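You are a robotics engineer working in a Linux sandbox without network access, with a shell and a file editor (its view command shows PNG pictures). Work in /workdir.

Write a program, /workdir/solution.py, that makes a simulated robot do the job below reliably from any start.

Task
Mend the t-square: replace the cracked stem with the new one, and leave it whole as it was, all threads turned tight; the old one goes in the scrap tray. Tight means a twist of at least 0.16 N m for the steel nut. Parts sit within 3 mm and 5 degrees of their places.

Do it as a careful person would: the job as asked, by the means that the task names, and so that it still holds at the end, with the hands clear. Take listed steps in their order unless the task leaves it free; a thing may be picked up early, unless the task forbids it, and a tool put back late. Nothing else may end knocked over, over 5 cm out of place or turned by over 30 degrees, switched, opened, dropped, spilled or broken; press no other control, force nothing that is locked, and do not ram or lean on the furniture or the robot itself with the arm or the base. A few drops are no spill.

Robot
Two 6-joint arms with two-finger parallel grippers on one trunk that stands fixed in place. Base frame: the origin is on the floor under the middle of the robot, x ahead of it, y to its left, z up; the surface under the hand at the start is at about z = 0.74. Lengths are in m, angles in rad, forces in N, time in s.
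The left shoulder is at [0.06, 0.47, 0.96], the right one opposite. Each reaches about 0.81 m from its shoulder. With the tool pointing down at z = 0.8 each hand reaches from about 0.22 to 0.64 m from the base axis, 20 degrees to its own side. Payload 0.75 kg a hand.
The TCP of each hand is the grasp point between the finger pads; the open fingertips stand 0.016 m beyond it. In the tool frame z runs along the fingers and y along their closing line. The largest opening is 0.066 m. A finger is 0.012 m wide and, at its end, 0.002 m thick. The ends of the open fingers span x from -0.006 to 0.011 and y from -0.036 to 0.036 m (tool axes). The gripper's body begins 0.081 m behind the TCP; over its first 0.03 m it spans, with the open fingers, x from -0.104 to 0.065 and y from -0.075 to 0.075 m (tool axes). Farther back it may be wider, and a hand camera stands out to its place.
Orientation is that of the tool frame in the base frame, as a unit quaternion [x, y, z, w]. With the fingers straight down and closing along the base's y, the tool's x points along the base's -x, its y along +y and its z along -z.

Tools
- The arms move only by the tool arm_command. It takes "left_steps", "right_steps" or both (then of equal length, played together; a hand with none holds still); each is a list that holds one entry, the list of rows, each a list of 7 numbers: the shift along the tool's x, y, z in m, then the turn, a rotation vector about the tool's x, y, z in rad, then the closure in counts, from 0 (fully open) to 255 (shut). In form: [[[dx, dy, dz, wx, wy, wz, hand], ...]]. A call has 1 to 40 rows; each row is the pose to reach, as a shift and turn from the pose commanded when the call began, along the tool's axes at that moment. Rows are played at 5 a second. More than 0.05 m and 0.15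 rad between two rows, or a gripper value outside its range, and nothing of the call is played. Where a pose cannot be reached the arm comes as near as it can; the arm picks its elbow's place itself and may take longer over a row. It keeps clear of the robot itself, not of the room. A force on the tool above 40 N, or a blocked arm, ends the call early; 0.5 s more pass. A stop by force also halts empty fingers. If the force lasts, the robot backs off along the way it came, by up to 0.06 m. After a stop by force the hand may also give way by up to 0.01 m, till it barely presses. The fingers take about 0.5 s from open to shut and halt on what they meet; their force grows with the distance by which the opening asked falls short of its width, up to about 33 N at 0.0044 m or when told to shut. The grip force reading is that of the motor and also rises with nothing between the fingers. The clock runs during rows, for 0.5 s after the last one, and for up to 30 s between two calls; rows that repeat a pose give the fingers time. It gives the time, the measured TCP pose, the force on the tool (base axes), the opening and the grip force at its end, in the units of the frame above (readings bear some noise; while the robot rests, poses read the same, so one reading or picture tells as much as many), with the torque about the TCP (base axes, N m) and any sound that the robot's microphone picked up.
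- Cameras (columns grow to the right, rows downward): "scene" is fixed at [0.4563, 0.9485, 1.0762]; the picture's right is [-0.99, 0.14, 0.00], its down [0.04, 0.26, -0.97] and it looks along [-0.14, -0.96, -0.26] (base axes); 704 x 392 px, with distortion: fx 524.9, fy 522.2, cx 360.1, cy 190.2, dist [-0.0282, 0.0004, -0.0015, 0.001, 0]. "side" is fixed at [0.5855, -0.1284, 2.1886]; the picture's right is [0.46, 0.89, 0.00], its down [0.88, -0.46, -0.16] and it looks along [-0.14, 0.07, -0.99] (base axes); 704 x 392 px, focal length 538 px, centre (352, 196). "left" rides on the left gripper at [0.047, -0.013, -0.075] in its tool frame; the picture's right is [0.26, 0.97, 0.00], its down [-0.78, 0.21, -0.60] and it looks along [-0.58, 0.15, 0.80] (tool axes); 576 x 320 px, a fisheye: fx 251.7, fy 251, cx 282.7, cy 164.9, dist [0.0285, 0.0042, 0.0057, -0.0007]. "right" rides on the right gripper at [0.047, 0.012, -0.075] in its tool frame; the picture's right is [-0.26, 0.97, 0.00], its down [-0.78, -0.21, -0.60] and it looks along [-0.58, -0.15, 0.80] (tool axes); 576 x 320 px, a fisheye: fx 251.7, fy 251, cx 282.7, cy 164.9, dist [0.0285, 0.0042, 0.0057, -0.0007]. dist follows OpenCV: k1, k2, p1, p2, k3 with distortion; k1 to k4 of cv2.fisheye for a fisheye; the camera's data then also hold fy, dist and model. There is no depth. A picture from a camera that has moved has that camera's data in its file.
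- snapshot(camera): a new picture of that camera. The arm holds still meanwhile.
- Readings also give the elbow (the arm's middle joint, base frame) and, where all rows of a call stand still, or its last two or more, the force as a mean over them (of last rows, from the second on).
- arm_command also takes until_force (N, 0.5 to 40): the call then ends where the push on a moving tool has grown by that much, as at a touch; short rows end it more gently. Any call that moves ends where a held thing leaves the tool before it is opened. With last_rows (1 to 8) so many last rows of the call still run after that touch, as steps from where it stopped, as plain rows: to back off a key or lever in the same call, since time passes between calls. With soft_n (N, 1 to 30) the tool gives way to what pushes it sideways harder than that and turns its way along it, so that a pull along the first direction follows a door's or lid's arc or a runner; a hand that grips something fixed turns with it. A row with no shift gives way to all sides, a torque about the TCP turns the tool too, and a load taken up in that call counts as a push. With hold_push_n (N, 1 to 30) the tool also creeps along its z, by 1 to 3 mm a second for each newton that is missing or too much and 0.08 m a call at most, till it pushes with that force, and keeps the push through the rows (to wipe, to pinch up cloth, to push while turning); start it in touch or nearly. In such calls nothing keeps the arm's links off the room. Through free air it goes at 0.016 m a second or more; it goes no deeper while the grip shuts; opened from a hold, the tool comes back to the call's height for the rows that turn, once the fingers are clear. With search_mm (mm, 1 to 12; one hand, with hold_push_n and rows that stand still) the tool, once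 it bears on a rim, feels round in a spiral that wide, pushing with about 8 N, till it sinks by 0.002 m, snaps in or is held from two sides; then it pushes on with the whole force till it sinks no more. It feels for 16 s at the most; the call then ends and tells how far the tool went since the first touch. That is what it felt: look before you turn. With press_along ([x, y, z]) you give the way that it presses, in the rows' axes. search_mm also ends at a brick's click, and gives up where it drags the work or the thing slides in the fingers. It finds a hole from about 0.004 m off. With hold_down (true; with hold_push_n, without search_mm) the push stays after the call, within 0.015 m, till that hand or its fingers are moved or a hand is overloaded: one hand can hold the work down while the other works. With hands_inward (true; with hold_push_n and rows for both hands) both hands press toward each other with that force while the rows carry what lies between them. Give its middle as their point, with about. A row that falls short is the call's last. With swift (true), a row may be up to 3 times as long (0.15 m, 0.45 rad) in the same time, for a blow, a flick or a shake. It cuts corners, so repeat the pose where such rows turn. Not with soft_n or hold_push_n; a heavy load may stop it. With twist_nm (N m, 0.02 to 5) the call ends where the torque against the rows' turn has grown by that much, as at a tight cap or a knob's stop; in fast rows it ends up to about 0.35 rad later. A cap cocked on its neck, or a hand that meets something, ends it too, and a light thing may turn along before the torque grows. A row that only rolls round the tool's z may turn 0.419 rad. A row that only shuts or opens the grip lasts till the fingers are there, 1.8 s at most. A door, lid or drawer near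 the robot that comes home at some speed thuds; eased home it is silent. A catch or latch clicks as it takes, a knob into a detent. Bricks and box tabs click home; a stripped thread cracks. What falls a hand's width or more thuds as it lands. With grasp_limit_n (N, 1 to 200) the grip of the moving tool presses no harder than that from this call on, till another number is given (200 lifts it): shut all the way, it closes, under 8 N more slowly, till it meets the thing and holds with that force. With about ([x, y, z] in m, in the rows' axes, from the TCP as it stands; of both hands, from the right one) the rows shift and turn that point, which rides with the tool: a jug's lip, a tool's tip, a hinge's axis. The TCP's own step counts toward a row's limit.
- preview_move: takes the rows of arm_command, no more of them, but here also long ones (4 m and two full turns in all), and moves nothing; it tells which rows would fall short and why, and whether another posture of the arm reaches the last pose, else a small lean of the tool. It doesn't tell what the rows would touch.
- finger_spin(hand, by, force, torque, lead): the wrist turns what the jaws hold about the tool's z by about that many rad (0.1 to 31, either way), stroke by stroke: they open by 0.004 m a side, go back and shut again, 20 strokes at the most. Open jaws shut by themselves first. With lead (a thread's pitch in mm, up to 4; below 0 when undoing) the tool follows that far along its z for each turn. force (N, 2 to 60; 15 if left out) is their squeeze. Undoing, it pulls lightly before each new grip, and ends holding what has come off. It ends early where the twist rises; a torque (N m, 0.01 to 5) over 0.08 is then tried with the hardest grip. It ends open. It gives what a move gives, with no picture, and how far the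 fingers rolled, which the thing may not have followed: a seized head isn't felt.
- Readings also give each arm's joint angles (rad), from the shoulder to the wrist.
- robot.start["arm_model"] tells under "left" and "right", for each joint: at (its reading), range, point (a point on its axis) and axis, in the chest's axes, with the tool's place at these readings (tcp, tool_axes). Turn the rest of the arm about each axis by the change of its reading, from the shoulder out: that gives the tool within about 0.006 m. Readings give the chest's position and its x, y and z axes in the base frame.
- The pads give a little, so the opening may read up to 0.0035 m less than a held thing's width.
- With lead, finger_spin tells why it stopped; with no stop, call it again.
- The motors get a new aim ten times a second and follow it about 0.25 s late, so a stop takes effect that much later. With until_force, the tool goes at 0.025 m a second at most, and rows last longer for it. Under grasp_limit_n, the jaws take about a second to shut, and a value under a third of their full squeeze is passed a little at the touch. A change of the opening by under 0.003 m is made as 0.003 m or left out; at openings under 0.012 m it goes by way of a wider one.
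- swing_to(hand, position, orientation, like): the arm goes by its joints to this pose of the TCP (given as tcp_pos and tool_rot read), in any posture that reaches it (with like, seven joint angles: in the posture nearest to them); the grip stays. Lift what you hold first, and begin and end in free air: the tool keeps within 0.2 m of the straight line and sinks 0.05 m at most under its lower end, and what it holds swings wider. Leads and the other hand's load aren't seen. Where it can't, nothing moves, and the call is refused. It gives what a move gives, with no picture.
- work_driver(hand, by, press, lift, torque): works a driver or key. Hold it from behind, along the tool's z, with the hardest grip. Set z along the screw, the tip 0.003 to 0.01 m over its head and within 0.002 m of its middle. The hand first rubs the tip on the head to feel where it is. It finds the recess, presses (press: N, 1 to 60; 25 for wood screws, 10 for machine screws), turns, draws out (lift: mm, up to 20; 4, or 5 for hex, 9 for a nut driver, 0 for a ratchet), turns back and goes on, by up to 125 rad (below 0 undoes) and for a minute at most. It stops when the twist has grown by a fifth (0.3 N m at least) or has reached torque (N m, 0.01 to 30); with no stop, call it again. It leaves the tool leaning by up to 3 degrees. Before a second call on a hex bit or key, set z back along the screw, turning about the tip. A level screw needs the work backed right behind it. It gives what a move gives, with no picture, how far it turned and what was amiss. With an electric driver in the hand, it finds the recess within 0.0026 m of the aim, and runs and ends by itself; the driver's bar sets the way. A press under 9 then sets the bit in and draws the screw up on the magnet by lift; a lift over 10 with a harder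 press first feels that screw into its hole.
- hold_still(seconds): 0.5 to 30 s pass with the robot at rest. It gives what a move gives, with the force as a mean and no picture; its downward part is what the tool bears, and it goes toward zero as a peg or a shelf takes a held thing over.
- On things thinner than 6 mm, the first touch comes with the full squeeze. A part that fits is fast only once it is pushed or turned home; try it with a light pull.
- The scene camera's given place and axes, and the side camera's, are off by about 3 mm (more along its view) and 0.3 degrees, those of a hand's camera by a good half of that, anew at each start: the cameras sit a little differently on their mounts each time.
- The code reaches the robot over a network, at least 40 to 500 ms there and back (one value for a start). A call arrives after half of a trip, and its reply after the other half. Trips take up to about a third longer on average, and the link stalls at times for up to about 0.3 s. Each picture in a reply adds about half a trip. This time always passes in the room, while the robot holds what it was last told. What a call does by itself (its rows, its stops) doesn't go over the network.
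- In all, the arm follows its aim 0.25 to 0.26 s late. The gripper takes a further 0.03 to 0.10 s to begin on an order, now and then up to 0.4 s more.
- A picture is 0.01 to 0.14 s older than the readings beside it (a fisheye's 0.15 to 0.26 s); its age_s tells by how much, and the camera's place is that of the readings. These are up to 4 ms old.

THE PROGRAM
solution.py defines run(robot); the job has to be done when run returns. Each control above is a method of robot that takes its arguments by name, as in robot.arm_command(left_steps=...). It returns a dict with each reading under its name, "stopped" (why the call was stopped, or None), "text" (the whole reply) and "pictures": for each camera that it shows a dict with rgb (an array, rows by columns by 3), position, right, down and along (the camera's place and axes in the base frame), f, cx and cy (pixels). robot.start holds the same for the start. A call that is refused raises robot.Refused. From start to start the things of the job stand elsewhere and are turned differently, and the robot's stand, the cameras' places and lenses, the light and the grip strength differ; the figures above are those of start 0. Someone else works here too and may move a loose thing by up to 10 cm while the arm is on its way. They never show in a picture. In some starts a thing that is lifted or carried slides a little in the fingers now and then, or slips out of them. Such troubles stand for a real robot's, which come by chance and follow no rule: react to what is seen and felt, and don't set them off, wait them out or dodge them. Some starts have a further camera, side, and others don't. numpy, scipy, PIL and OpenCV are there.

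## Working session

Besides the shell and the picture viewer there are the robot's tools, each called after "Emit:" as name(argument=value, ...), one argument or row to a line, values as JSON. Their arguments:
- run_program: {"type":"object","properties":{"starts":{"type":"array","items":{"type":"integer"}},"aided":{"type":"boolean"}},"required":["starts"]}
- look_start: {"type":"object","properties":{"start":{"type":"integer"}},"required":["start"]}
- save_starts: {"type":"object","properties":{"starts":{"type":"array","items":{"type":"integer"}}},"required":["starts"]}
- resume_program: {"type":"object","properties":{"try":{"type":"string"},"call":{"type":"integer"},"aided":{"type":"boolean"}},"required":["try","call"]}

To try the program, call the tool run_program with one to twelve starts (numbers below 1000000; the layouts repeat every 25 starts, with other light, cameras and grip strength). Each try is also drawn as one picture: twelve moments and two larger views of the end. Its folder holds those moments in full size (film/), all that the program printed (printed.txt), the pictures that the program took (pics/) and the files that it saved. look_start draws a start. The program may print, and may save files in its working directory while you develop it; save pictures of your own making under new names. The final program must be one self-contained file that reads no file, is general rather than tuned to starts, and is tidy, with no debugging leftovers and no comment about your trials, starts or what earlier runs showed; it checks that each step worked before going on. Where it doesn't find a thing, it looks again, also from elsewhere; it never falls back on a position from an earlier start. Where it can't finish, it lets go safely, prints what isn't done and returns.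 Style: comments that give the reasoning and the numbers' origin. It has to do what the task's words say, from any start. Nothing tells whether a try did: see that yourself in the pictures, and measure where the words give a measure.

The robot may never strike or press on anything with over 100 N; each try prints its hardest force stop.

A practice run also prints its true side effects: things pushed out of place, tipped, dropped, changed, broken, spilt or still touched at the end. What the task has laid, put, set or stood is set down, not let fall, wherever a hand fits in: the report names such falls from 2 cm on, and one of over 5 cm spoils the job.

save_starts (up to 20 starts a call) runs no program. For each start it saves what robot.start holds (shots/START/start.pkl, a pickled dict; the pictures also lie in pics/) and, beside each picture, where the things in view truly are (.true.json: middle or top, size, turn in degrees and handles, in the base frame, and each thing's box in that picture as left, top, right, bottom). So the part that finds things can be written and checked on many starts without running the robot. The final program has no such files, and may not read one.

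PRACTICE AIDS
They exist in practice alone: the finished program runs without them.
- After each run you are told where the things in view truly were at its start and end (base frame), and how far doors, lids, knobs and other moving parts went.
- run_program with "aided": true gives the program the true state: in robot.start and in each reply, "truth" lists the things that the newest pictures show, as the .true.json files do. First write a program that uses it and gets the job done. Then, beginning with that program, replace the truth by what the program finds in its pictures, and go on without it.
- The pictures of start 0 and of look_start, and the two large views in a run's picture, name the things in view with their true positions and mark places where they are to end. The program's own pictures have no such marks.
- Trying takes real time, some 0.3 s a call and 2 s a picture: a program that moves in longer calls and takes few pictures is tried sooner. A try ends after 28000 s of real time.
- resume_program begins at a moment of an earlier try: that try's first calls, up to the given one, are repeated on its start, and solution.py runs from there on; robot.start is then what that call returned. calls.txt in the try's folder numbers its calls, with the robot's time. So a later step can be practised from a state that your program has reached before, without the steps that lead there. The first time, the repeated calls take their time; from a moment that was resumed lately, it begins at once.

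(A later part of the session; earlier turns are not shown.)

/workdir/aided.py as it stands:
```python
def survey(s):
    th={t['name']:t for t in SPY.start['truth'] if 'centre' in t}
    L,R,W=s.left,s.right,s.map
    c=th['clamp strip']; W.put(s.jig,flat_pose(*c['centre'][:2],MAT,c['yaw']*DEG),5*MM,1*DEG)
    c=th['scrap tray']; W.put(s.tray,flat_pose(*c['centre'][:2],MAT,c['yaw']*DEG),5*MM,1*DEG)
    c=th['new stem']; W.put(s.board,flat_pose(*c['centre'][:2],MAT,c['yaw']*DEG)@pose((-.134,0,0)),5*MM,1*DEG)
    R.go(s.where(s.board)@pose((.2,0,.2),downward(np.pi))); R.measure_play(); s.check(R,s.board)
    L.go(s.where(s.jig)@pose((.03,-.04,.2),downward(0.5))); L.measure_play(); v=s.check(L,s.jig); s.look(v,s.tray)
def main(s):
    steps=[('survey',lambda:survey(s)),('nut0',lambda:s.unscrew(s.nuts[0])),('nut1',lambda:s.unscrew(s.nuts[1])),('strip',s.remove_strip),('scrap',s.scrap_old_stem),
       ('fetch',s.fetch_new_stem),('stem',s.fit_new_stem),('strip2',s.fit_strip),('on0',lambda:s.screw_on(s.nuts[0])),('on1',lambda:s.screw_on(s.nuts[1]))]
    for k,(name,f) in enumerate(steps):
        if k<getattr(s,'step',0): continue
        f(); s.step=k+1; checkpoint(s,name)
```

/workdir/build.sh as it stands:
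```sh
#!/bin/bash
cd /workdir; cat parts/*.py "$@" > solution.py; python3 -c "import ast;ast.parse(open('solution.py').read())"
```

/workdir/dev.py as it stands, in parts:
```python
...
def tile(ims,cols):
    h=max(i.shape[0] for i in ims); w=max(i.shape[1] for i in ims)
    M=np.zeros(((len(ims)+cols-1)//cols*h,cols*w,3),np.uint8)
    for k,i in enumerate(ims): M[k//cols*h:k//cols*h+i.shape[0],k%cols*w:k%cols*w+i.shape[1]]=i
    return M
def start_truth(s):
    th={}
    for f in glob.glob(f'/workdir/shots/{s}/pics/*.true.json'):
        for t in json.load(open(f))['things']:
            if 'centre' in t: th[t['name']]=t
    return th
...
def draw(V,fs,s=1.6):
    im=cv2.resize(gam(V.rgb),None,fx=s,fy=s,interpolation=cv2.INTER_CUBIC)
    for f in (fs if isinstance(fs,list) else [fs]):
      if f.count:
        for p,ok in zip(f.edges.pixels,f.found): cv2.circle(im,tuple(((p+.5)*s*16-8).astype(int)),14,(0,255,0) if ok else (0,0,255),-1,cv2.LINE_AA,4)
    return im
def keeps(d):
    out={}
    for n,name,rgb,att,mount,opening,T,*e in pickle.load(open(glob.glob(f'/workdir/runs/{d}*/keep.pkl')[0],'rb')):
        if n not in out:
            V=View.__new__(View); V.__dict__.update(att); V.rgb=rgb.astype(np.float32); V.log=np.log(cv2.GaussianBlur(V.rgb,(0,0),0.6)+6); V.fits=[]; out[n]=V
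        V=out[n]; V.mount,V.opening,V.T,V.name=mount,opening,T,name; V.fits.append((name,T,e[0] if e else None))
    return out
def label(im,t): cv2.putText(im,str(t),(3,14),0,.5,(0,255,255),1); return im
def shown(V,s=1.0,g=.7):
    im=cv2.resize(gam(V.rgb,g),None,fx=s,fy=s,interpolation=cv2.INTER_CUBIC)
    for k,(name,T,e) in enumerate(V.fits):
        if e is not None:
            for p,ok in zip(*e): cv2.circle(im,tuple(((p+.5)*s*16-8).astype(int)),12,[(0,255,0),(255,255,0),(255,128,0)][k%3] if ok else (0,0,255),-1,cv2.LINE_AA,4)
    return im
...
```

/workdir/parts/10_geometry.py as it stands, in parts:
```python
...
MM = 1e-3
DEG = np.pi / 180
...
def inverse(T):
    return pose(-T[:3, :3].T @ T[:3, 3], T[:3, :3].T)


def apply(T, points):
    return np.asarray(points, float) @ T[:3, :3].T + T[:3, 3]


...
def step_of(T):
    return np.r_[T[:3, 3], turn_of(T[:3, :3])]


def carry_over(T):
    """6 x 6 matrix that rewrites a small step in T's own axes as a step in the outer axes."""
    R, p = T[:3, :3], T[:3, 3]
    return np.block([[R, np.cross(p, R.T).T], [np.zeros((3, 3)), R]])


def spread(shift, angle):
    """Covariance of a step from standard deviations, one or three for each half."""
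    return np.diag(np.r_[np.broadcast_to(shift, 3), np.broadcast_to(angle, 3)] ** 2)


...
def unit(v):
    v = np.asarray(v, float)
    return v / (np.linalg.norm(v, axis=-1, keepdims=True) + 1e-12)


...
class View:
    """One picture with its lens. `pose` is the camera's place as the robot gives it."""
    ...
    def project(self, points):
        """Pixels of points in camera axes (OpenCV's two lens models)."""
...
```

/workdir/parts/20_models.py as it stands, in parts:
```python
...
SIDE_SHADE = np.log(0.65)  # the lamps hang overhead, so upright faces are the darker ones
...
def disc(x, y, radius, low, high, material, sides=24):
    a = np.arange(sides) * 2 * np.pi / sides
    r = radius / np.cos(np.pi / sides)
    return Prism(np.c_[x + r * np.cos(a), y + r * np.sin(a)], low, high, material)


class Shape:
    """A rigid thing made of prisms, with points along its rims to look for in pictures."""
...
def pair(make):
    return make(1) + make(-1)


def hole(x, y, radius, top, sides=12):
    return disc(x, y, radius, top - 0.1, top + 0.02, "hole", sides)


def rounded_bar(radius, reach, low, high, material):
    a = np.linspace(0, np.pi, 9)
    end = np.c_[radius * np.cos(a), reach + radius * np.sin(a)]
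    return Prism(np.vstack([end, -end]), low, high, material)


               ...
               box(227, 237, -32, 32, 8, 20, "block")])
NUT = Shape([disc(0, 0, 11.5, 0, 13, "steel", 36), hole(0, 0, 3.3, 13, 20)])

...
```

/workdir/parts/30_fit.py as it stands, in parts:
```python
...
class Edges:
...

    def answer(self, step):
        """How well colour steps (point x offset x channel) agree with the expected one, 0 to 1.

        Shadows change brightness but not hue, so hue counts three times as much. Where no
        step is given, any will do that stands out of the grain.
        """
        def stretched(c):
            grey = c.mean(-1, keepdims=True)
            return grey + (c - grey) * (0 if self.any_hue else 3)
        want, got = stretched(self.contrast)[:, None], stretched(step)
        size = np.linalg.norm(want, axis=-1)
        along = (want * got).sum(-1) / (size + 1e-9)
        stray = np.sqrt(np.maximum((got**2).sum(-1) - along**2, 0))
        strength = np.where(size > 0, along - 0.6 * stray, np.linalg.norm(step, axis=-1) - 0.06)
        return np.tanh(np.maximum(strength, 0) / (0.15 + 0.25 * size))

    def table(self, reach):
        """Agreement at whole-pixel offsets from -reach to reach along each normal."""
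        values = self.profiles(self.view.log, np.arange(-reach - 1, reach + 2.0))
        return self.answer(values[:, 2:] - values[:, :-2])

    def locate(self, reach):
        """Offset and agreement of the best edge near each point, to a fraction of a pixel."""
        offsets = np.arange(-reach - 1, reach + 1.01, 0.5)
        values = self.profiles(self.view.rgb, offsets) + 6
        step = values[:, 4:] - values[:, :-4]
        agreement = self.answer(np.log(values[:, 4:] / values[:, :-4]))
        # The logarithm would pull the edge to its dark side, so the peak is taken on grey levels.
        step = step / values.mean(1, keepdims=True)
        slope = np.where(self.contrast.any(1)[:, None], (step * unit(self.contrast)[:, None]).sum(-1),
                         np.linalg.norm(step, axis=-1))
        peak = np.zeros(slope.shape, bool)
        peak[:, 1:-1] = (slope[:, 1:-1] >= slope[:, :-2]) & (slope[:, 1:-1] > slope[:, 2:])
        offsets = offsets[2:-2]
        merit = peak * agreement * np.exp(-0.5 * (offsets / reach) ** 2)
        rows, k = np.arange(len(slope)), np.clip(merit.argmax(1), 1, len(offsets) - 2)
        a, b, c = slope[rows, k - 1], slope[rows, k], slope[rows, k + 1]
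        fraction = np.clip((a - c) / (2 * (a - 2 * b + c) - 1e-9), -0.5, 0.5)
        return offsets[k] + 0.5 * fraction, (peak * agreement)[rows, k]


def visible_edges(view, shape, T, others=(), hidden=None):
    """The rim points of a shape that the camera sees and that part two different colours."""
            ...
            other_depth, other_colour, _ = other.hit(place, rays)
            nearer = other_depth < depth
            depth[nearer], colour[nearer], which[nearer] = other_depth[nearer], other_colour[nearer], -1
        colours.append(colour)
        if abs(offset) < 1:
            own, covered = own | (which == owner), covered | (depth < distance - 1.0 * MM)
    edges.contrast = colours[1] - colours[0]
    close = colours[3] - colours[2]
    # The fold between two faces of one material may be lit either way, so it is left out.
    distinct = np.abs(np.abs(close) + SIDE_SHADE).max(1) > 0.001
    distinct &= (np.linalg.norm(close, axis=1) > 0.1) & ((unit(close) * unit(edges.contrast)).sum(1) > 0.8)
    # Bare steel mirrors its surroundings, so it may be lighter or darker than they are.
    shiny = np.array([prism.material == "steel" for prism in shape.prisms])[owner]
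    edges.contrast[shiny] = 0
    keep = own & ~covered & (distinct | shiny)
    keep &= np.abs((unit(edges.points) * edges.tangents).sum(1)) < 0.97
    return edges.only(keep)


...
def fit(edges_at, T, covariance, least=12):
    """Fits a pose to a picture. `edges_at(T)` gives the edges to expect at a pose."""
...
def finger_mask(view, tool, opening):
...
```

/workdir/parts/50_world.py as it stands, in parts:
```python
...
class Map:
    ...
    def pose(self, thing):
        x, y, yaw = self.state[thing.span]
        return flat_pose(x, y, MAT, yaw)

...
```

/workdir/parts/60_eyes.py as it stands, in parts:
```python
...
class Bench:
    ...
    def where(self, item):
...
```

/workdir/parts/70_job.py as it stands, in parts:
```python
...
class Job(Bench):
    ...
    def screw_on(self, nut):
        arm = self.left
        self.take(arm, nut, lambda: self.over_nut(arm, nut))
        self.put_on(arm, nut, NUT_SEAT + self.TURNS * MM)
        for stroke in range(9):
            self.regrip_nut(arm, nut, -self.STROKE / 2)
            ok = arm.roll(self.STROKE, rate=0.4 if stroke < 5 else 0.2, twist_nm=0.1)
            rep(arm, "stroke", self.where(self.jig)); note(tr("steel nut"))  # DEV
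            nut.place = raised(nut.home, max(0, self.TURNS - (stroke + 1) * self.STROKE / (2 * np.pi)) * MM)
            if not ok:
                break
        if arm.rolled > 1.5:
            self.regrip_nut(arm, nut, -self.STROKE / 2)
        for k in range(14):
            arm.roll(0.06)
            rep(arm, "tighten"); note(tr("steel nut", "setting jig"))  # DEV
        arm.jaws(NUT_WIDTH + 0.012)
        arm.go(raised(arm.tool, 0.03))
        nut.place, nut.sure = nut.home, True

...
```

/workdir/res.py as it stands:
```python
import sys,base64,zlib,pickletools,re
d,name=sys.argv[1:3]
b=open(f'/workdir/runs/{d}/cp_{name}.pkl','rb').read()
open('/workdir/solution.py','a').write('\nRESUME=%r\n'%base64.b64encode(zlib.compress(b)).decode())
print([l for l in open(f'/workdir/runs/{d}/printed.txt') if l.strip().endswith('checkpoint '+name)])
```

View /workdir/v/a.png

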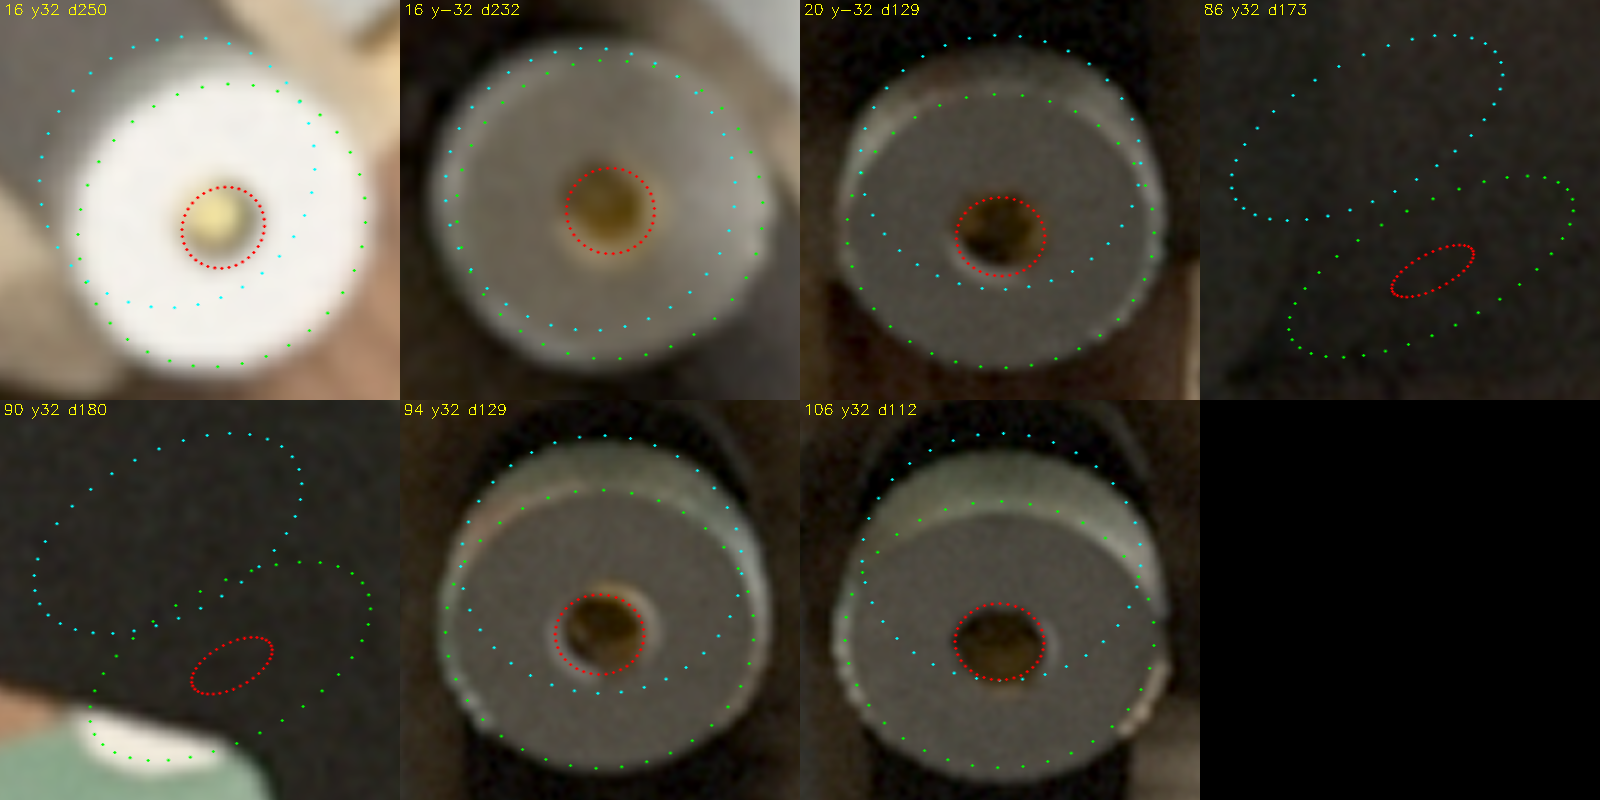

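```bash
cd /workdir && python3 - <<'E'
p='parts/30_fit.py'; s=open(p).read()
old=s[s.index("    # The fold between two faces"):s.index("    keep &= np.abs((unit(edges.points)")]
new='''    # The fold between two faces of one material may be lit either way, so it is left out.
    keep = own & ~covered & (np.abs(np.abs(close) + SIDE_SHADE).max(1) > 0.001)
    # Bare steel mirrors its surroundings, so it may be lighter or darker than they are.
    shiny = np.array([prism.material == "steel" for prism in shape.prisms])[owner]
    edges.contrast[shiny] = 0
    keep &= shiny | (np.linalg.norm(close, axis=1) > 0.1) & ((unit(close) * unit(edges.contrast)).sum(1) > 0.8)
'''
s=s.replace(old,new); open(p,'w').write(s)
E
cat > t_nut2.py <<'E'
from dev import *
K=keeps('012'); cases=[]
for n,V in K.items():
    V.hid=finger_mask(V,V.mount,V.opening)
    for name,T,e in V.fits:
        if name=='setting jig':
            if n in(16,94): cases.append((n,V,T@pose((0,.032,.041)),0.2))
            if n in(16,20): cases.append((n,V,T@pose((0,-.032,.041)),0.2))
            if n in (28,38,47,57,67): cases.append((n,V,T@pose((0,-.032,.041+.000923*(1+(28,38,47,57,67).index(n)))),0.2))
            if n in (106,117,125,132,138): cases.append((n,V,T@pose((0,.032,.041+.000923*(1+(106,117,125,132,138).index(n)))),0.2))
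        elif n==90: cases.append((n,V,T,.2))
        else: cases.append((n,V,T,1.5))
def trial(r,lo,hi,hr,show=False):
    N=Shape([disc(0,0,r,lo,hi,'steel',36),hole(0,0,hr,hi,20)]); out=[]
    for n,V,T,z in cases:
        A=carry_over(T); C=A@spread(np.array([1,1,z])*MM,np.array([.3,.3,.3])*DEG)@A.T
        f=fit(lambda T:visible_edges(V,N,T,(),V.hid),T,C)
        out.append((n,f.support,np.sqrt(np.mean(np.minimum(f.miss**2,1))),*(step_of(inverse(T)@f.T)[:3]*1e3),*((inverse(V.mount)@f.T)[:3,3]*1e3)))
    out=np.array(out)
    if show: print(out)
    return out[:,1].mean(),out[:,2].mean()
p=[12.2,.9,12.2,3.1]
for it in range(2):
  for k,d in enumerate((.2,.5,.4,.15)):
    rs=[]
    for m in (-1,0,1):
        q=list(p); q[k]+=m*d; rs.append((trial(*q)[1],q))
    p=min(rs)[1]; print(np.array([r[0] for r in rs])*10,p)
print(trial(*p,True))
E
time python3 t_nut2.py
```

```text
Traceback (most recent call last):
  File "/workdir/t_nut2.py", line 27, in <module>
    q=list(p); q[k]+=m*d; rs.append((trial(*q)[1],q))
                                     ~~~~~^^^^
  File "/workdir/t_nut2.py", line 18, in trial
    out.append((n,f.support,np.sqrt(np.mean(np.minimum(f.miss**2,1))),*(step_of(inverse(T)@f.T)[:3]*1e3),*((inverse(V.mount)@f.T)[:3,3]*1e3)))
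                                                       ^^^^^^
AttributeError: 'Fit' object has no attribute 'miss'

real	0m0.614s
user	0m0.778s
sys	0m0.097s
```

```bash
cd /workdir && python3 - <<'E'
s=open('t_nut2.py').read()
s=s.replace("        out.append(","        if not f.count: print('none',n,len(visible_edges(V,N,T,(),V.hid).points)); continue\n        out.append(")
s=s.replace("p=[12.2","trial(12.2,.9,12.2,3.1,True); sys.exit()\np=[12.2")
open('t_nut3.py','w').write(s)
E
python3 t_nut3.py
```

```text
none 8 54
none 16 0
[[ 16.     0.67   0.56  -0.06  -0.04  -0.    -5.17  86.55 147.56]
 [ 16.     0.88   0.53   0.2   -0.23   0.    25.18  30.05 150.42]
 [ 20.     0.65   0.62   0.04   0.1    0.01  -0.29   2.98  42.09]
 [ 28.     0.78   0.56  -0.17  -0.07   0.02   2.16   0.13  16.21]
 [ 38.     0.76   0.6   -0.25  -0.22   0.    -2.21  -0.79  22.36]
 [ 47.     0.54   0.71  -0.21   0.07  -0.     1.04   0.76  15.92]
 [ 57.     0.78   0.55  -0.03  -0.06   0.03  -2.35  -0.25  22.21]
 [ 67.     0.62   0.65  -0.08   0.02   0.01   0.13   0.02  16.48]
 [ 83.     0.6    0.73   0.05   0.7   -0.44   0.58  -0.06  18.53]
 [ 86.     0.93   0.51  -0.25  -0.06   0.36   0.63   0.16  18.42]
 [ 90.     0.74   0.59  -0.    -0.44   0.02  -0.32   0.44  49.6 ]
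 [ 94.     0.76   0.6    0.09  -0.13  -0.01   1.67  -1.98  44.  ]
 [106.     0.7    0.67   0.07  -0.43   0.04  -2.18  -0.22  22.02]
 [117.     0.65   0.64   0.37  -0.92   0.03  -2.02   1.64  19.51]
 [125.     0.66   0.7    0.71  -0.92   0.04  -1.37   0.08  21.01]
 [132.     0.57   0.69   0.1   -0.84   0.04  -1.12  -0.05  21.34]
 [138.     0.62   0.7    0.21  -0.97   0.03  -1.62  -0.01  21.22]
 [152.     0.64   0.69  -0.     0.27   0.15  -1.3   -0.1   21.05]
 [155.     0.56   0.74  -0.36   0.01   0.46  -1.18  -0.13  20.84]]
```

```bash
cd /workdir && sed -i 's/^        elif n==90/        elif "nut" not in name: pass\n        elif n==90/' t_nut2.py && cat >> t_nut2.py <<'E'
N=Shape([disc(0,0,*p[:3],'steel',36),hole(0,0,p[3],p[2],20)]); ims=[]
for n,V,T,z in cases[2::2]:
    A=carry_over(T); C=A@spread(np.array([1,1,z])*MM,np.array([.3,.3,.3])*DEG)@A.T
    f=fit(lambda T:visible_edges(V,N,T,(),V.hid),T,C)
    c=V.project(apply(T,[0,0,.006])).astype(int); im=draw(V,f,4); ims.append(label(im[max(0,c[1]*4-170):c[1]*4+170,c[0]*4-170:c[0]*4+170].copy(),n))
cv2.imwrite('v/a.png',tile(ims,5))
E
time python3 t_nut2.py
```

```text
[6.71 6.33 6.14] [12.399999999999999, 0.9, 12.2, 3.1]
[6.09 6.14 6.17] [12.399999999999999, 0.4, 12.2, 3.1]
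[6.15 6.09 5.94] [12.399999999999999, 0.4, 12.6, 3.1]
[6.22 5.94 5.86] [12.399999999999999, 0.4, 12.6, 3.25]
[5.95 5.86 6.3 ] [12.399999999999999, 0.4, 12.6, 3.25]
[5.8  5.86 5.92] [12.399999999999999, -0.09999999999999998, 12.6, 3.25]
[5.85 5.8  5.84] [12.399999999999999, -0.09999999999999998, 12.6, 3.25]
[5.86 5.8  5.98] [12.399999999999999, -0.09999999999999998, 12.6, 3.25]
[[ 16.     0.67   0.52  -0.06  -0.46  -0.01  -4.97  86.18 147.59]
 [ 16.     0.88   0.48   0.1   -0.51  -0.    25.4   29.86 150.43]
 [ 20.     0.75   0.59   0.05   0.49  -0.02   0.09   2.87  42.12]
 [ 28.     0.8    0.5   -0.01   0.3   -0.02   2.56   0.17  16.25]
 [ 38.     0.74   0.65  -0.1    0.25  -0.05  -1.73  -0.8   22.4 ]
 [ 47.     0.58   0.73   0.04   0.42  -0.01   1.44   0.89  15.93]
 [ 57.     0.94   0.47   0.01   0.36  -0.02  -1.94  -0.34  22.26]
 [ 67.     0.69   0.6    0.03   0.4   -0.04   0.53   0.01  16.53]
 [ 83.     0.72   0.69   0.17   0.55  -0.96   0.56   0.14  19.05]
 [ 86.     0.9    0.54  -0.27  -0.19  -0.38   0.51   0.24  19.15]
 [ 90.     0.91   0.45   0.05  -0.1   -0.01  -0.05   0.22  49.63]
 [ 94.     0.67   0.64   0.28   0.37  -0.01   2.2   -1.9   44.  ]
 [106.     0.86   0.53   0.13   0.     0.01  -1.74  -0.27  22.05]
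 [117.     0.73   0.55   0.35  -0.52  -0.    -1.64   1.53  19.54]
 [125.     0.8    0.54   0.7   -0.5    0.01  -0.96  -0.02  21.04]
 [132.     0.71   0.55   0.25  -0.42   0.02  -0.67  -0.01  21.36]
 [138.     0.68   0.65   0.44  -0.51   0.02  -1.12   0.11  21.23]
 [152.     0.72   0.68   0.11   0.16  -0.42  -1.33   0.06  21.63]
 [155.     0.64   0.68   0.03  -0.06   0.16  -0.98   0.2   21.15]]
(np.float64(0.7571834632382547), np.float64(0.5796751786487944))
real	0m7.283s
user	0m13.752s
sys	0m0.501s
```

View /workdir/v/a.png

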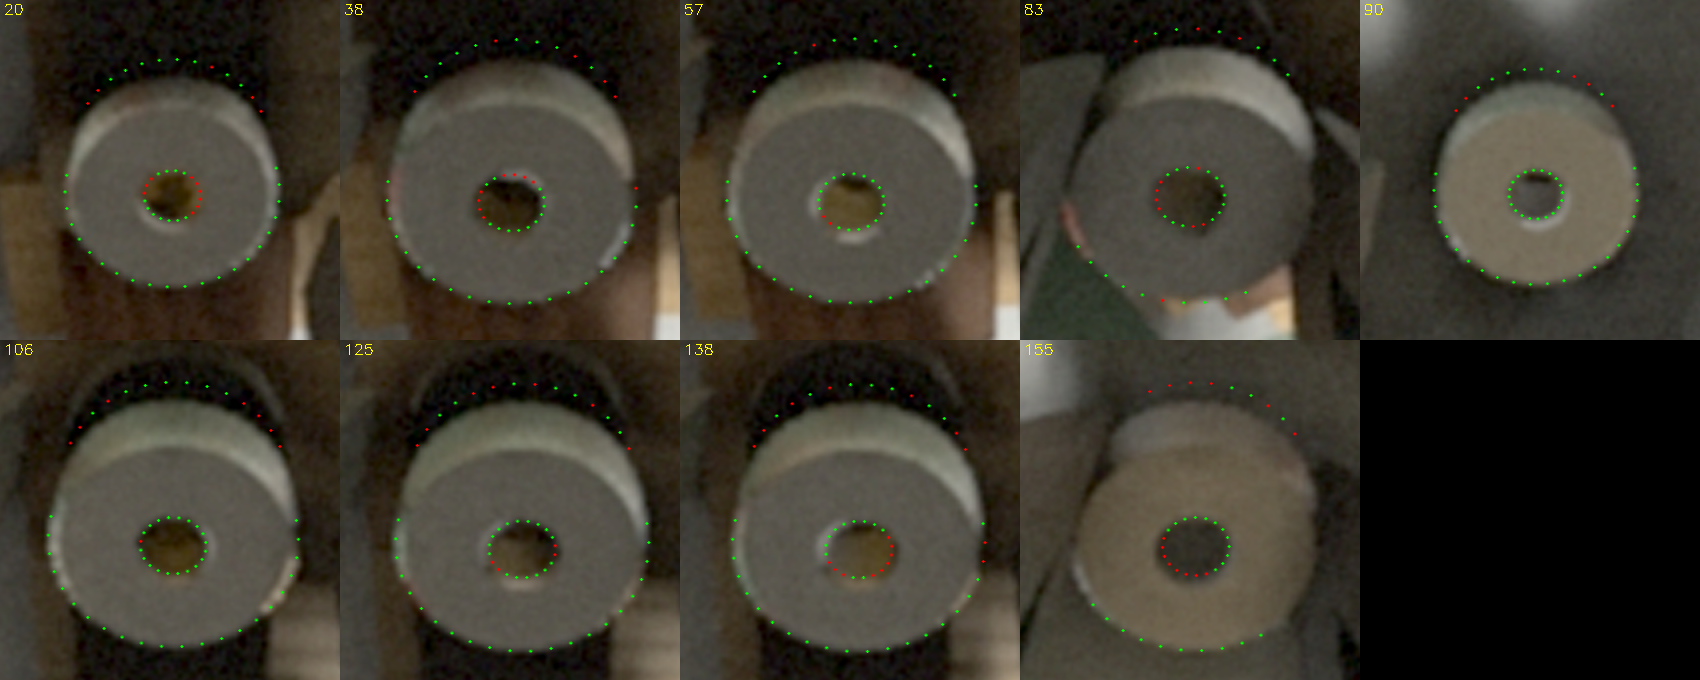

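```bash
cd /workdir && python3 - <<'E'
p='parts/30_fit.py'; s=open(p).read()
s=s.replace('''    def answer(self, step):
        """How well colour steps (point x offset x channel) agree with the expected one, 0 to 1.
''','''    def answer(self, before, after):
        """How well steps in log colour (point x offset x channel) agree with the expected one, 0 to 1.
''')
s=s.replace("want, got = stretched(self.contrast)[:, None], stretched(step)","want, got = stretched(self.contrast)[:, None], stretched(after - before)")
s=s.replace("        strength = np.where(size > 0, along - 0.6 * stray, np.linalg.norm(step, axis=-1) - 0.06)\n","""        grain = 0.02 + 4 * np.exp(-(before + after).mean(-1) / 2)  # about 4 grey levels
        strength = np.where(size > 0, along - 0.6 * stray, np.linalg.norm(after - before, axis=-1) - grain)
""")
s=s.replace("self.answer(values[:, 2:] - values[:, :-2])","self.answer(values[:, :-2], values[:, 2:])")
s=s.replace("self.answer(np.log(values[:, 4:] / values[:, :-4]))","self.answer(np.log(values[:, :-4]), np.log(values[:, 4:]))")
open(p,'w').write(s)
E
sed -i 's/p=\[12.2,.9,12.2,3.1\]/p=[12.3,3,12.5,3.2]/' t_nut2.py; python3 t_nut2.py
```

```text
[5.54 6.01 6.6 ] [12.100000000000001, 3, 12.5, 3.2]
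[5.88 5.54 5.25] [12.100000000000001, 3.5, 12.5, 3.2]
[5.29 5.25 5.51] [12.100000000000001, 3.5, 12.5, 3.2]
[5.51 5.25 5.29] [12.100000000000001, 3.5, 12.5, 3.2]
[5.67 5.25 5.52] [12.100000000000001, 3.5, 12.5, 3.2]
[5.54 5.25 5.12] [12.100000000000001, 4.0, 12.5, 3.2]
[5.35 5.12 5.17] [12.100000000000001, 4.0, 12.5, 3.2]
[5.41 5.12 5.16] [12.100000000000001, 4.0, 12.5, 3.2]
[[ 16.     0.73   0.5   -0.04  -0.07  -0.01  -5.17  86.51 147.56]
 [ 16.     0.79   0.57   0.22  -0.21   0.    25.15  30.06 150.41]
 [ 20.     0.8    0.54   0.08   0.12  -0.    -0.25   3.01  42.11]
 [ 28.     0.88   0.46  -0.15  -0.14  -0.01   2.11   0.18  16.25]
 [ 38.     0.93   0.49  -0.26  -0.11  -0.    -2.12  -0.84  22.36]
 [ 47.     0.71   0.62  -0.11  -0.06  -0.02   0.94   0.89  15.94]
 [ 57.     0.96   0.31  -0.02  -0.05   0.    -2.34  -0.24  22.24]
 [ 67.     0.72   0.56  -0.04  -0.15  -0.02  -0.02   0.11  16.51]
 [ 83.     0.77   0.6    0.21   0.5   -0.59   0.56   0.19  18.69]
 [ 86.     1.     0.32  -0.26  -0.16   0.07   0.55   0.22  18.7 ]
 [ 90.     1.     0.36  -0.03  -0.44  -0.    -0.34   0.42  49.62]
 [ 94.     0.91   0.53   0.37   0.12   0.01   1.97  -1.76  43.98]
 [106.     0.91   0.49   0.1   -0.24   0.06  -1.98  -0.24  22.  ]
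 [117.     0.79   0.54   0.17  -0.61   0.07  -1.76   1.38  19.47]
 [125.     0.86   0.52   0.77  -0.68   0.07  -1.12   0.09  20.98]
 [132.     0.75   0.55   0.21  -0.67   0.07  -0.92   0.01  21.31]
 [138.     0.73   0.64   0.2   -0.73   0.06  -1.39  -0.07  21.19]
 [152.     0.84   0.54   0.24   0.32   0.33  -1.1    0.05  20.88]
 [155.     0.76   0.6    0.01  -0.21   0.46  -1.09   0.29  20.85]]
(np.float64(0.8337689414039441), np.float64(0.5116243220979065))
```

View /workdir/v/a.png

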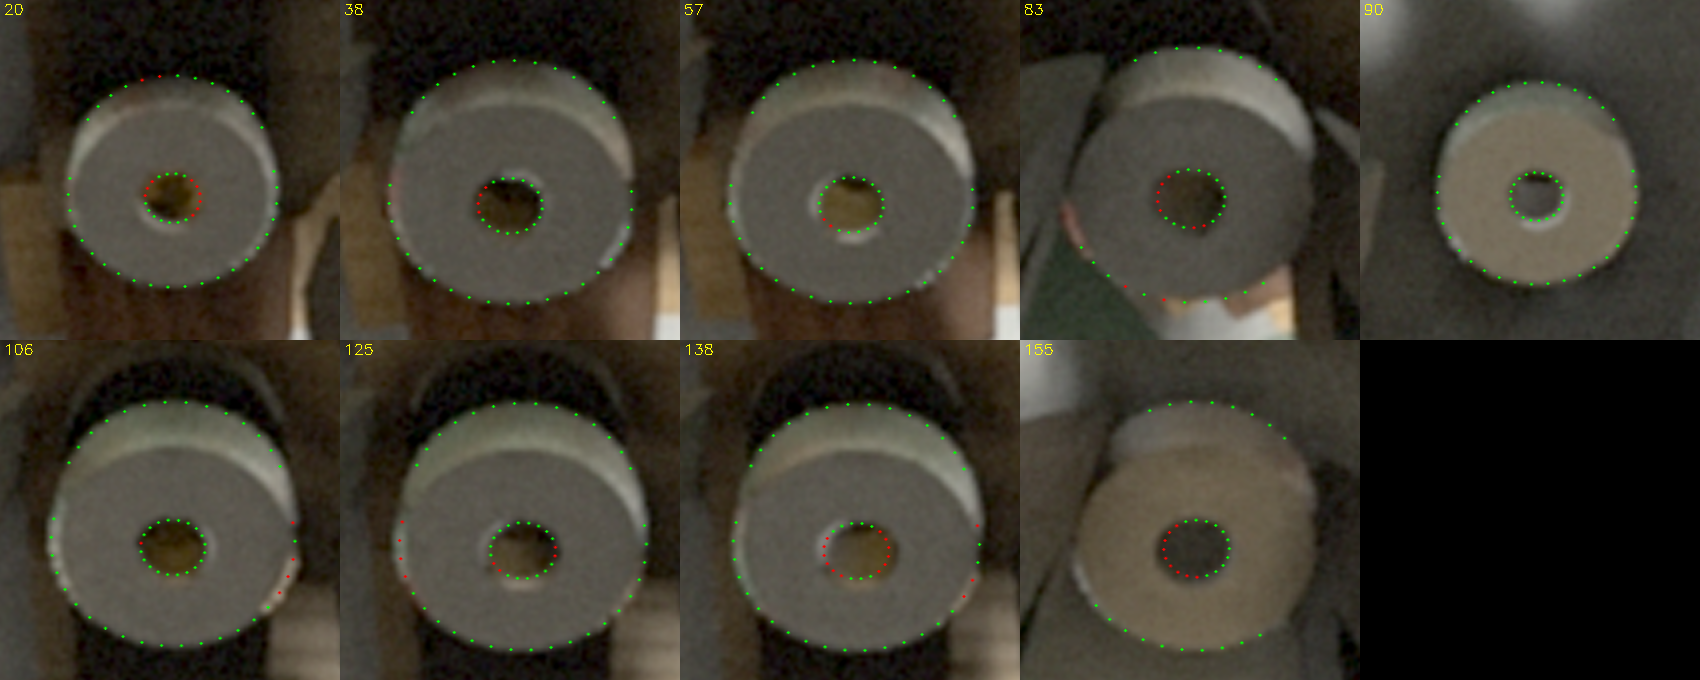

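```bash
cd /workdir && python3 - <<'E'
p='parts/20_models.py'; s=open(p).read()
s=s.replace('''NUT = Shape([disc(0, 0, 11.5, 0, 13, "steel", 36), hole(0, 0, 3.3, 13, 20)])''','''NUT = Shape([disc(0, 0, 12.1, 4, 12.5, "steel", 36), hole(0, 0, 3.2, 12.5, 20)])  # its knurled ring''')
open(p,'w').write(s)
E
./build.sh harness.py aided.py && python3 res.py 012_start1 nut0
```

```text
['[90] checkpoint nut0\n']
```

Emit:
resume_program(
  try="012_start1",
  call=90,
  aided=true,
)

```text
start 1: the program crashed; ended at 296 s after 93 calls; force stops 0; side effects: square stem worn is still touched; picture: runs/013_start1/film.png
truly, at the start (base frame, m): setting jig middle [0.39, 0.069, 0.754], turned -98.0 degrees; walnut square head middle [0.408, 0.208, 0.772], turned -98.0 degrees; new stem middle [0.461, -0.255, 0.762], turned 155.0 degrees; clamp strip middle [0.408, 0.208, 0.777], turned -98.0 degrees; steel nut middle [0.377, 0.212, 0.787], turned -98.0 degrees; steel nut middle [0.44, 0.204, 0.787], turned -98.0 degrees; cracked stem middle [0.391, 0.075, 0.771], turned -98.0 degrees; scrap tray top [0.471, 0.376, 0.744], turned -7.0 degrees; scrap tray middle [0.471, 0.376, 0.755], turned -7.0 degrees; spare stem board middle [0.461, -0.255, 0.75], turned 155.0 degrees
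truly, at the end (base frame, m): setting jig middle [0.39, 0.069, 0.754], turned -98.0 degrees; walnut square head middle [0.408, 0.208, 0.772], turned -97.0 degrees; new stem middle [0.461, -0.255, 0.762], turned 155.0 degrees; clamp strip middle [0.544, 0.189, 0.744], turned -7.0 degrees; steel nut middle [0.339, 0.149, 0.76], turned -111.0 degrees; steel nut middle [0.463, 0.13, 0.76], turned -106.0 degrees; cracked stem middle [0.47, 0.376, 0.758], turned -7.0 degrees; scrap tray top [0.471, 0.376, 0.744], turned -7.0 degrees; scrap tray middle [0.471, 0.376, 0.755], turned -7.0 degrees; spare stem board middle [0.461, -0.255, 0.75], turned 155.0 degrees
209 [-0.66 -0.35 -0.63] [0.52 0.25 0.38] err [-0.27 -0.05  1.7 ] [-1.58  1.09  1.61]
[158] see clamp strip 0.49 24 [ 0.16 -0.36  0.02] [ 0.01  0.   -0.06]
[161] at clamp strip t=254.6 tcp [ 0.2 -0.1 18.7] tilt [ 0.1 -0.2] j6 0.52 w 0.0387 F [-3.5, 2.4, 0.6] Mz -0.03 g 0.1  
[164] look setting jig 0.88 159 [ 0.   -0.17 -0.15] [ 0.08 -0.03  0.08] err [-0.42 -0.13  1.55] [-1.57  1.    1.68]
[164] see clamp strip 0.59 32 [ 0.36  0.02 -0.35] [-0.09 -0.06 -0.04]
[166] look setting jig 0.69 133 [1.93 1.4  1.11] [-0.53 -0.01 -0.41] err [ 1.52 -1.24  2.66] [-1.77  1.49  1.37]
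[166] see clamp strip 0.65 35 [ 0.03 -0.04  0.03] [ 0.21 -0.01 -0.19]
[167] set down t=268.4 tcp [ 0.8 -0.9 19.6] tilt [ 0.2 -0.6] j6 1.96 w 0.023 F [1.5, -1.5, 4.7] Mz 0.0 g 26.6  
[170] look setting jig 0.70 143 [ 0.12 -0.07 -0.27] [-0.    0.01 -0.03] err [ 1.49 -1.38  2.39] [-1.76  1.5   1.33]
[170] see clamp strip 0.35 25 [-0.34 -0.02  0.01] [ 0.   -0.   -0.47]
[170] checkpoint strip
[174] look setting jig 0.84 127 [-2.2   0.49  0.37] [-0.14 -0.39  0.41] err [0.54 0.69 2.76] [-2.16  1.39  1.81]
[174] see cracked stem 0.92 276 [-0.15 -0.09  0.17] [ 0.05 -0.04  0.14]
[176] at cracked stem t=284.7 tcp [51.1 -0.1 14.8] tilt [ 8.2 -0.1] j6 -1.11 w 0.059 F [-0.5, -0.3, 1.1] Mz -0.02 g 0.0  
[179] look setting jig 0.85 79 [ 0.14 -0.2   0.07] [-0.02 -0.    0.03] err [0.52 0.44 2.84] [-2.17  1.4   1.84]
[179] see cracked stem 0.90 249 [0.31 0.1  0.12] [ 0.14 -0.09 -0.21]
[181] look scrap tray 1.00 52 [-0.38  8.78 -2.02] [ 0.9  -0.07  0.54] err [0.18 8.79 0.81] [-1.28  1.42  2.53]
[181] see cracked stem 0.74 211 [-0.06 -0.03  0.23] [-0.08  0.03  0.01]
[183] look scrap tray 0.98 62 [-1.79  0.65  0.56] [ 0.05 -0.17  0.06] err [-1.6   9.38  1.38] [-1.2   1.25  2.57]
[183] see cracked stem 0.00 0 [0. 0. 0.] [0. 0. 0.]
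Traceback (most recent call last):
  File "solution.py", line 1306, in run
    main(job)
    ~~~~^^^^^
  File "solution.py", line 1321, in main
    f(); s.step=k+1; checkpoint(s,name)
    ~^^
  File "solution.py", line 1220, in scrap_old_stem
    self.see_held(self.check(arm, self.tray), stem)
    ~~~~~~~~~~~~~^^^^^^^^^^^^^^^^^^^^^^^^^^^^^^^^^^
  File "solution.py", line 1013, in see_held
    raise GiveUp(f"the {part.name} is lost")
<run_path>.GiveUp: the cracked stem is lost
```

```bash
cd /workdir && python3 - <<'E'
from dev import *
K=keeps('012'); K.update(keeps('013'))
cv2.imwrite('v/a.png',tile([label(shown(K[n],1.5),n) for n in (16,170,181,183)],2))
E
```

```text
(no output)
```

View /workdir/v/a.png

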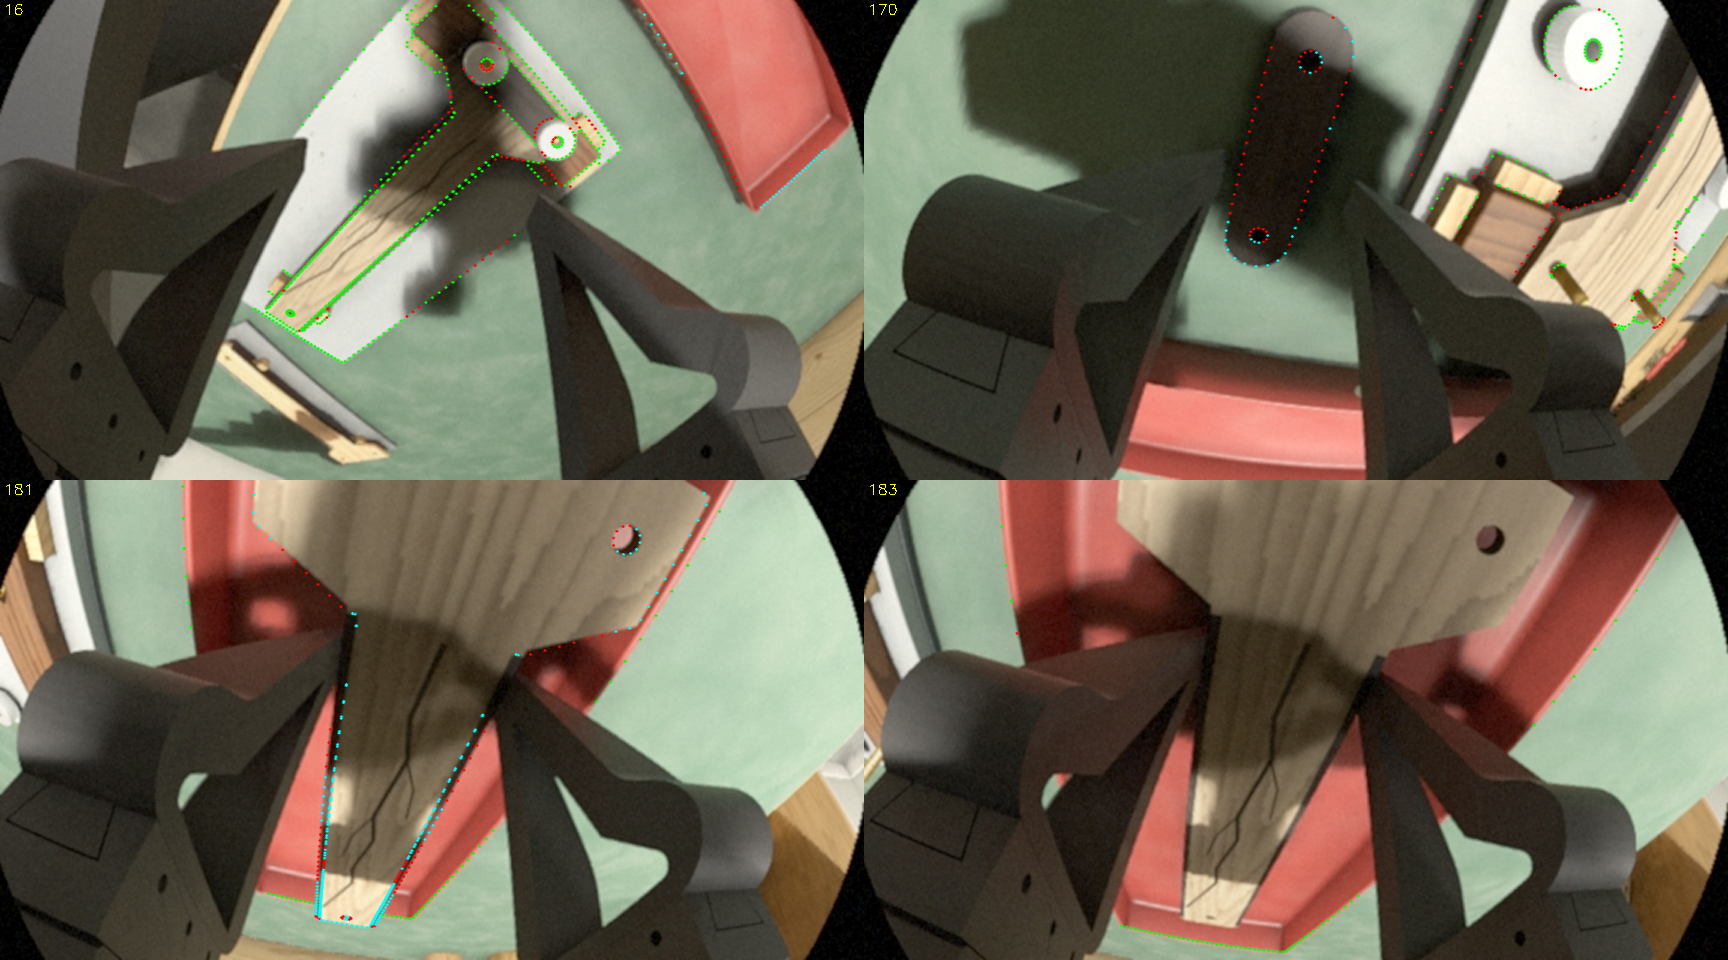

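```bash
cd /workdir && python3 - <<'E'
p='parts/30_fit.py'; s=open(p).read()
s=s.replace('''    # Bare steel mirrors its surroundings, so it may be lighter or darker than they are.
    shiny = np.array([prism.material == "steel" for prism in shape.prisms])[owner]''','''    # Glossy parts mirror the room and holes show what lies below: either may be the lighter side.
    shiny = np.array([prism.material in ("steel", "strip", "hole") for prism in shape.prisms])[owner]''')
open(p,'w').write(s)
E
cat > t_strip.py <<'E'
from dev import *
cases=[]
for d in ('013',):
  for n,V in keeps(d).items():
    V.hid=finger_mask(V,V.mount,V.opening)
    for name,T,e in V.fits:
        if name=='clamp strip': cases.append((n,V,T,0.3 if n in (158,170) else 1.5))
def mk(p): return Shape([rounded_bar(p[0],p[1],p[2],p[3],'strip')]+pair(lambda s:[hole(0,s*32,p[4],p[3])]))
def trial(p,show=False):
    N=mk(p); out=[]; ims=[]
    for n,V,T,z in cases:
        A=carry_over(T); C=A@spread(np.array([1,1,z])*MM,np.array([.5,.5,.5])*DEG)@A.T
        f=fit(lambda T:visible_edges(V,N,T,(),V.hid),T,C)
        out.append((n,f.support,np.sqrt(np.mean(np.minimum(f.miss**2,1))),*(step_of(inverse(T)@f.T)[:3]*1e3),*((inverse(V.mount)@f.T)[:3,3]*1e3)))
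        if show:
            V2=View.__new__(View); V2.__dict__.update(V.__dict__); V2.rgb=255*(V.rgb/255)**.8
            ims.append(label(draw(V2,f,3)[:800,600:1150].copy(),n))
    out=np.array(out)
    if show: print(out); cv2.imwrite('v/a.png',tile(ims,4))
    return out[:,1].mean(),out[:,2].mean()
p=[12,35,0,8,3.3]
print(trial(p,True))
E
python3 t_strip.py; python3 -c "
from dev import *
print(start_truth(1)['clamp strip'])"
```

```text
[[158.     0.6    0.75  -0.03  -0.03   0.07  -0.18  -1.46  53.31]
 [164.     0.87   0.52   0.05   0.01  -0.03   0.29   0.03  18.86]
 [166.     0.74   0.59   0.01  -0.01   0.05   0.35   0.03  18.75]
 [170.     0.62   0.66   0.05  -0.     0.08   1.33  -1.72  45.31]]
(np.float64(0.7083333333333333), np.float64(0.6299803425811259))
{'name': 'clamp strip', 'centre': [0.408, 0.208, 0.777], 'size': [0.024, 0.094, 0.008], 'yaw': -98.0, 'tilt': 0, 'foot_top_z': [0.773, 0.781], 'box': [179, -27, 219, 48]}
```

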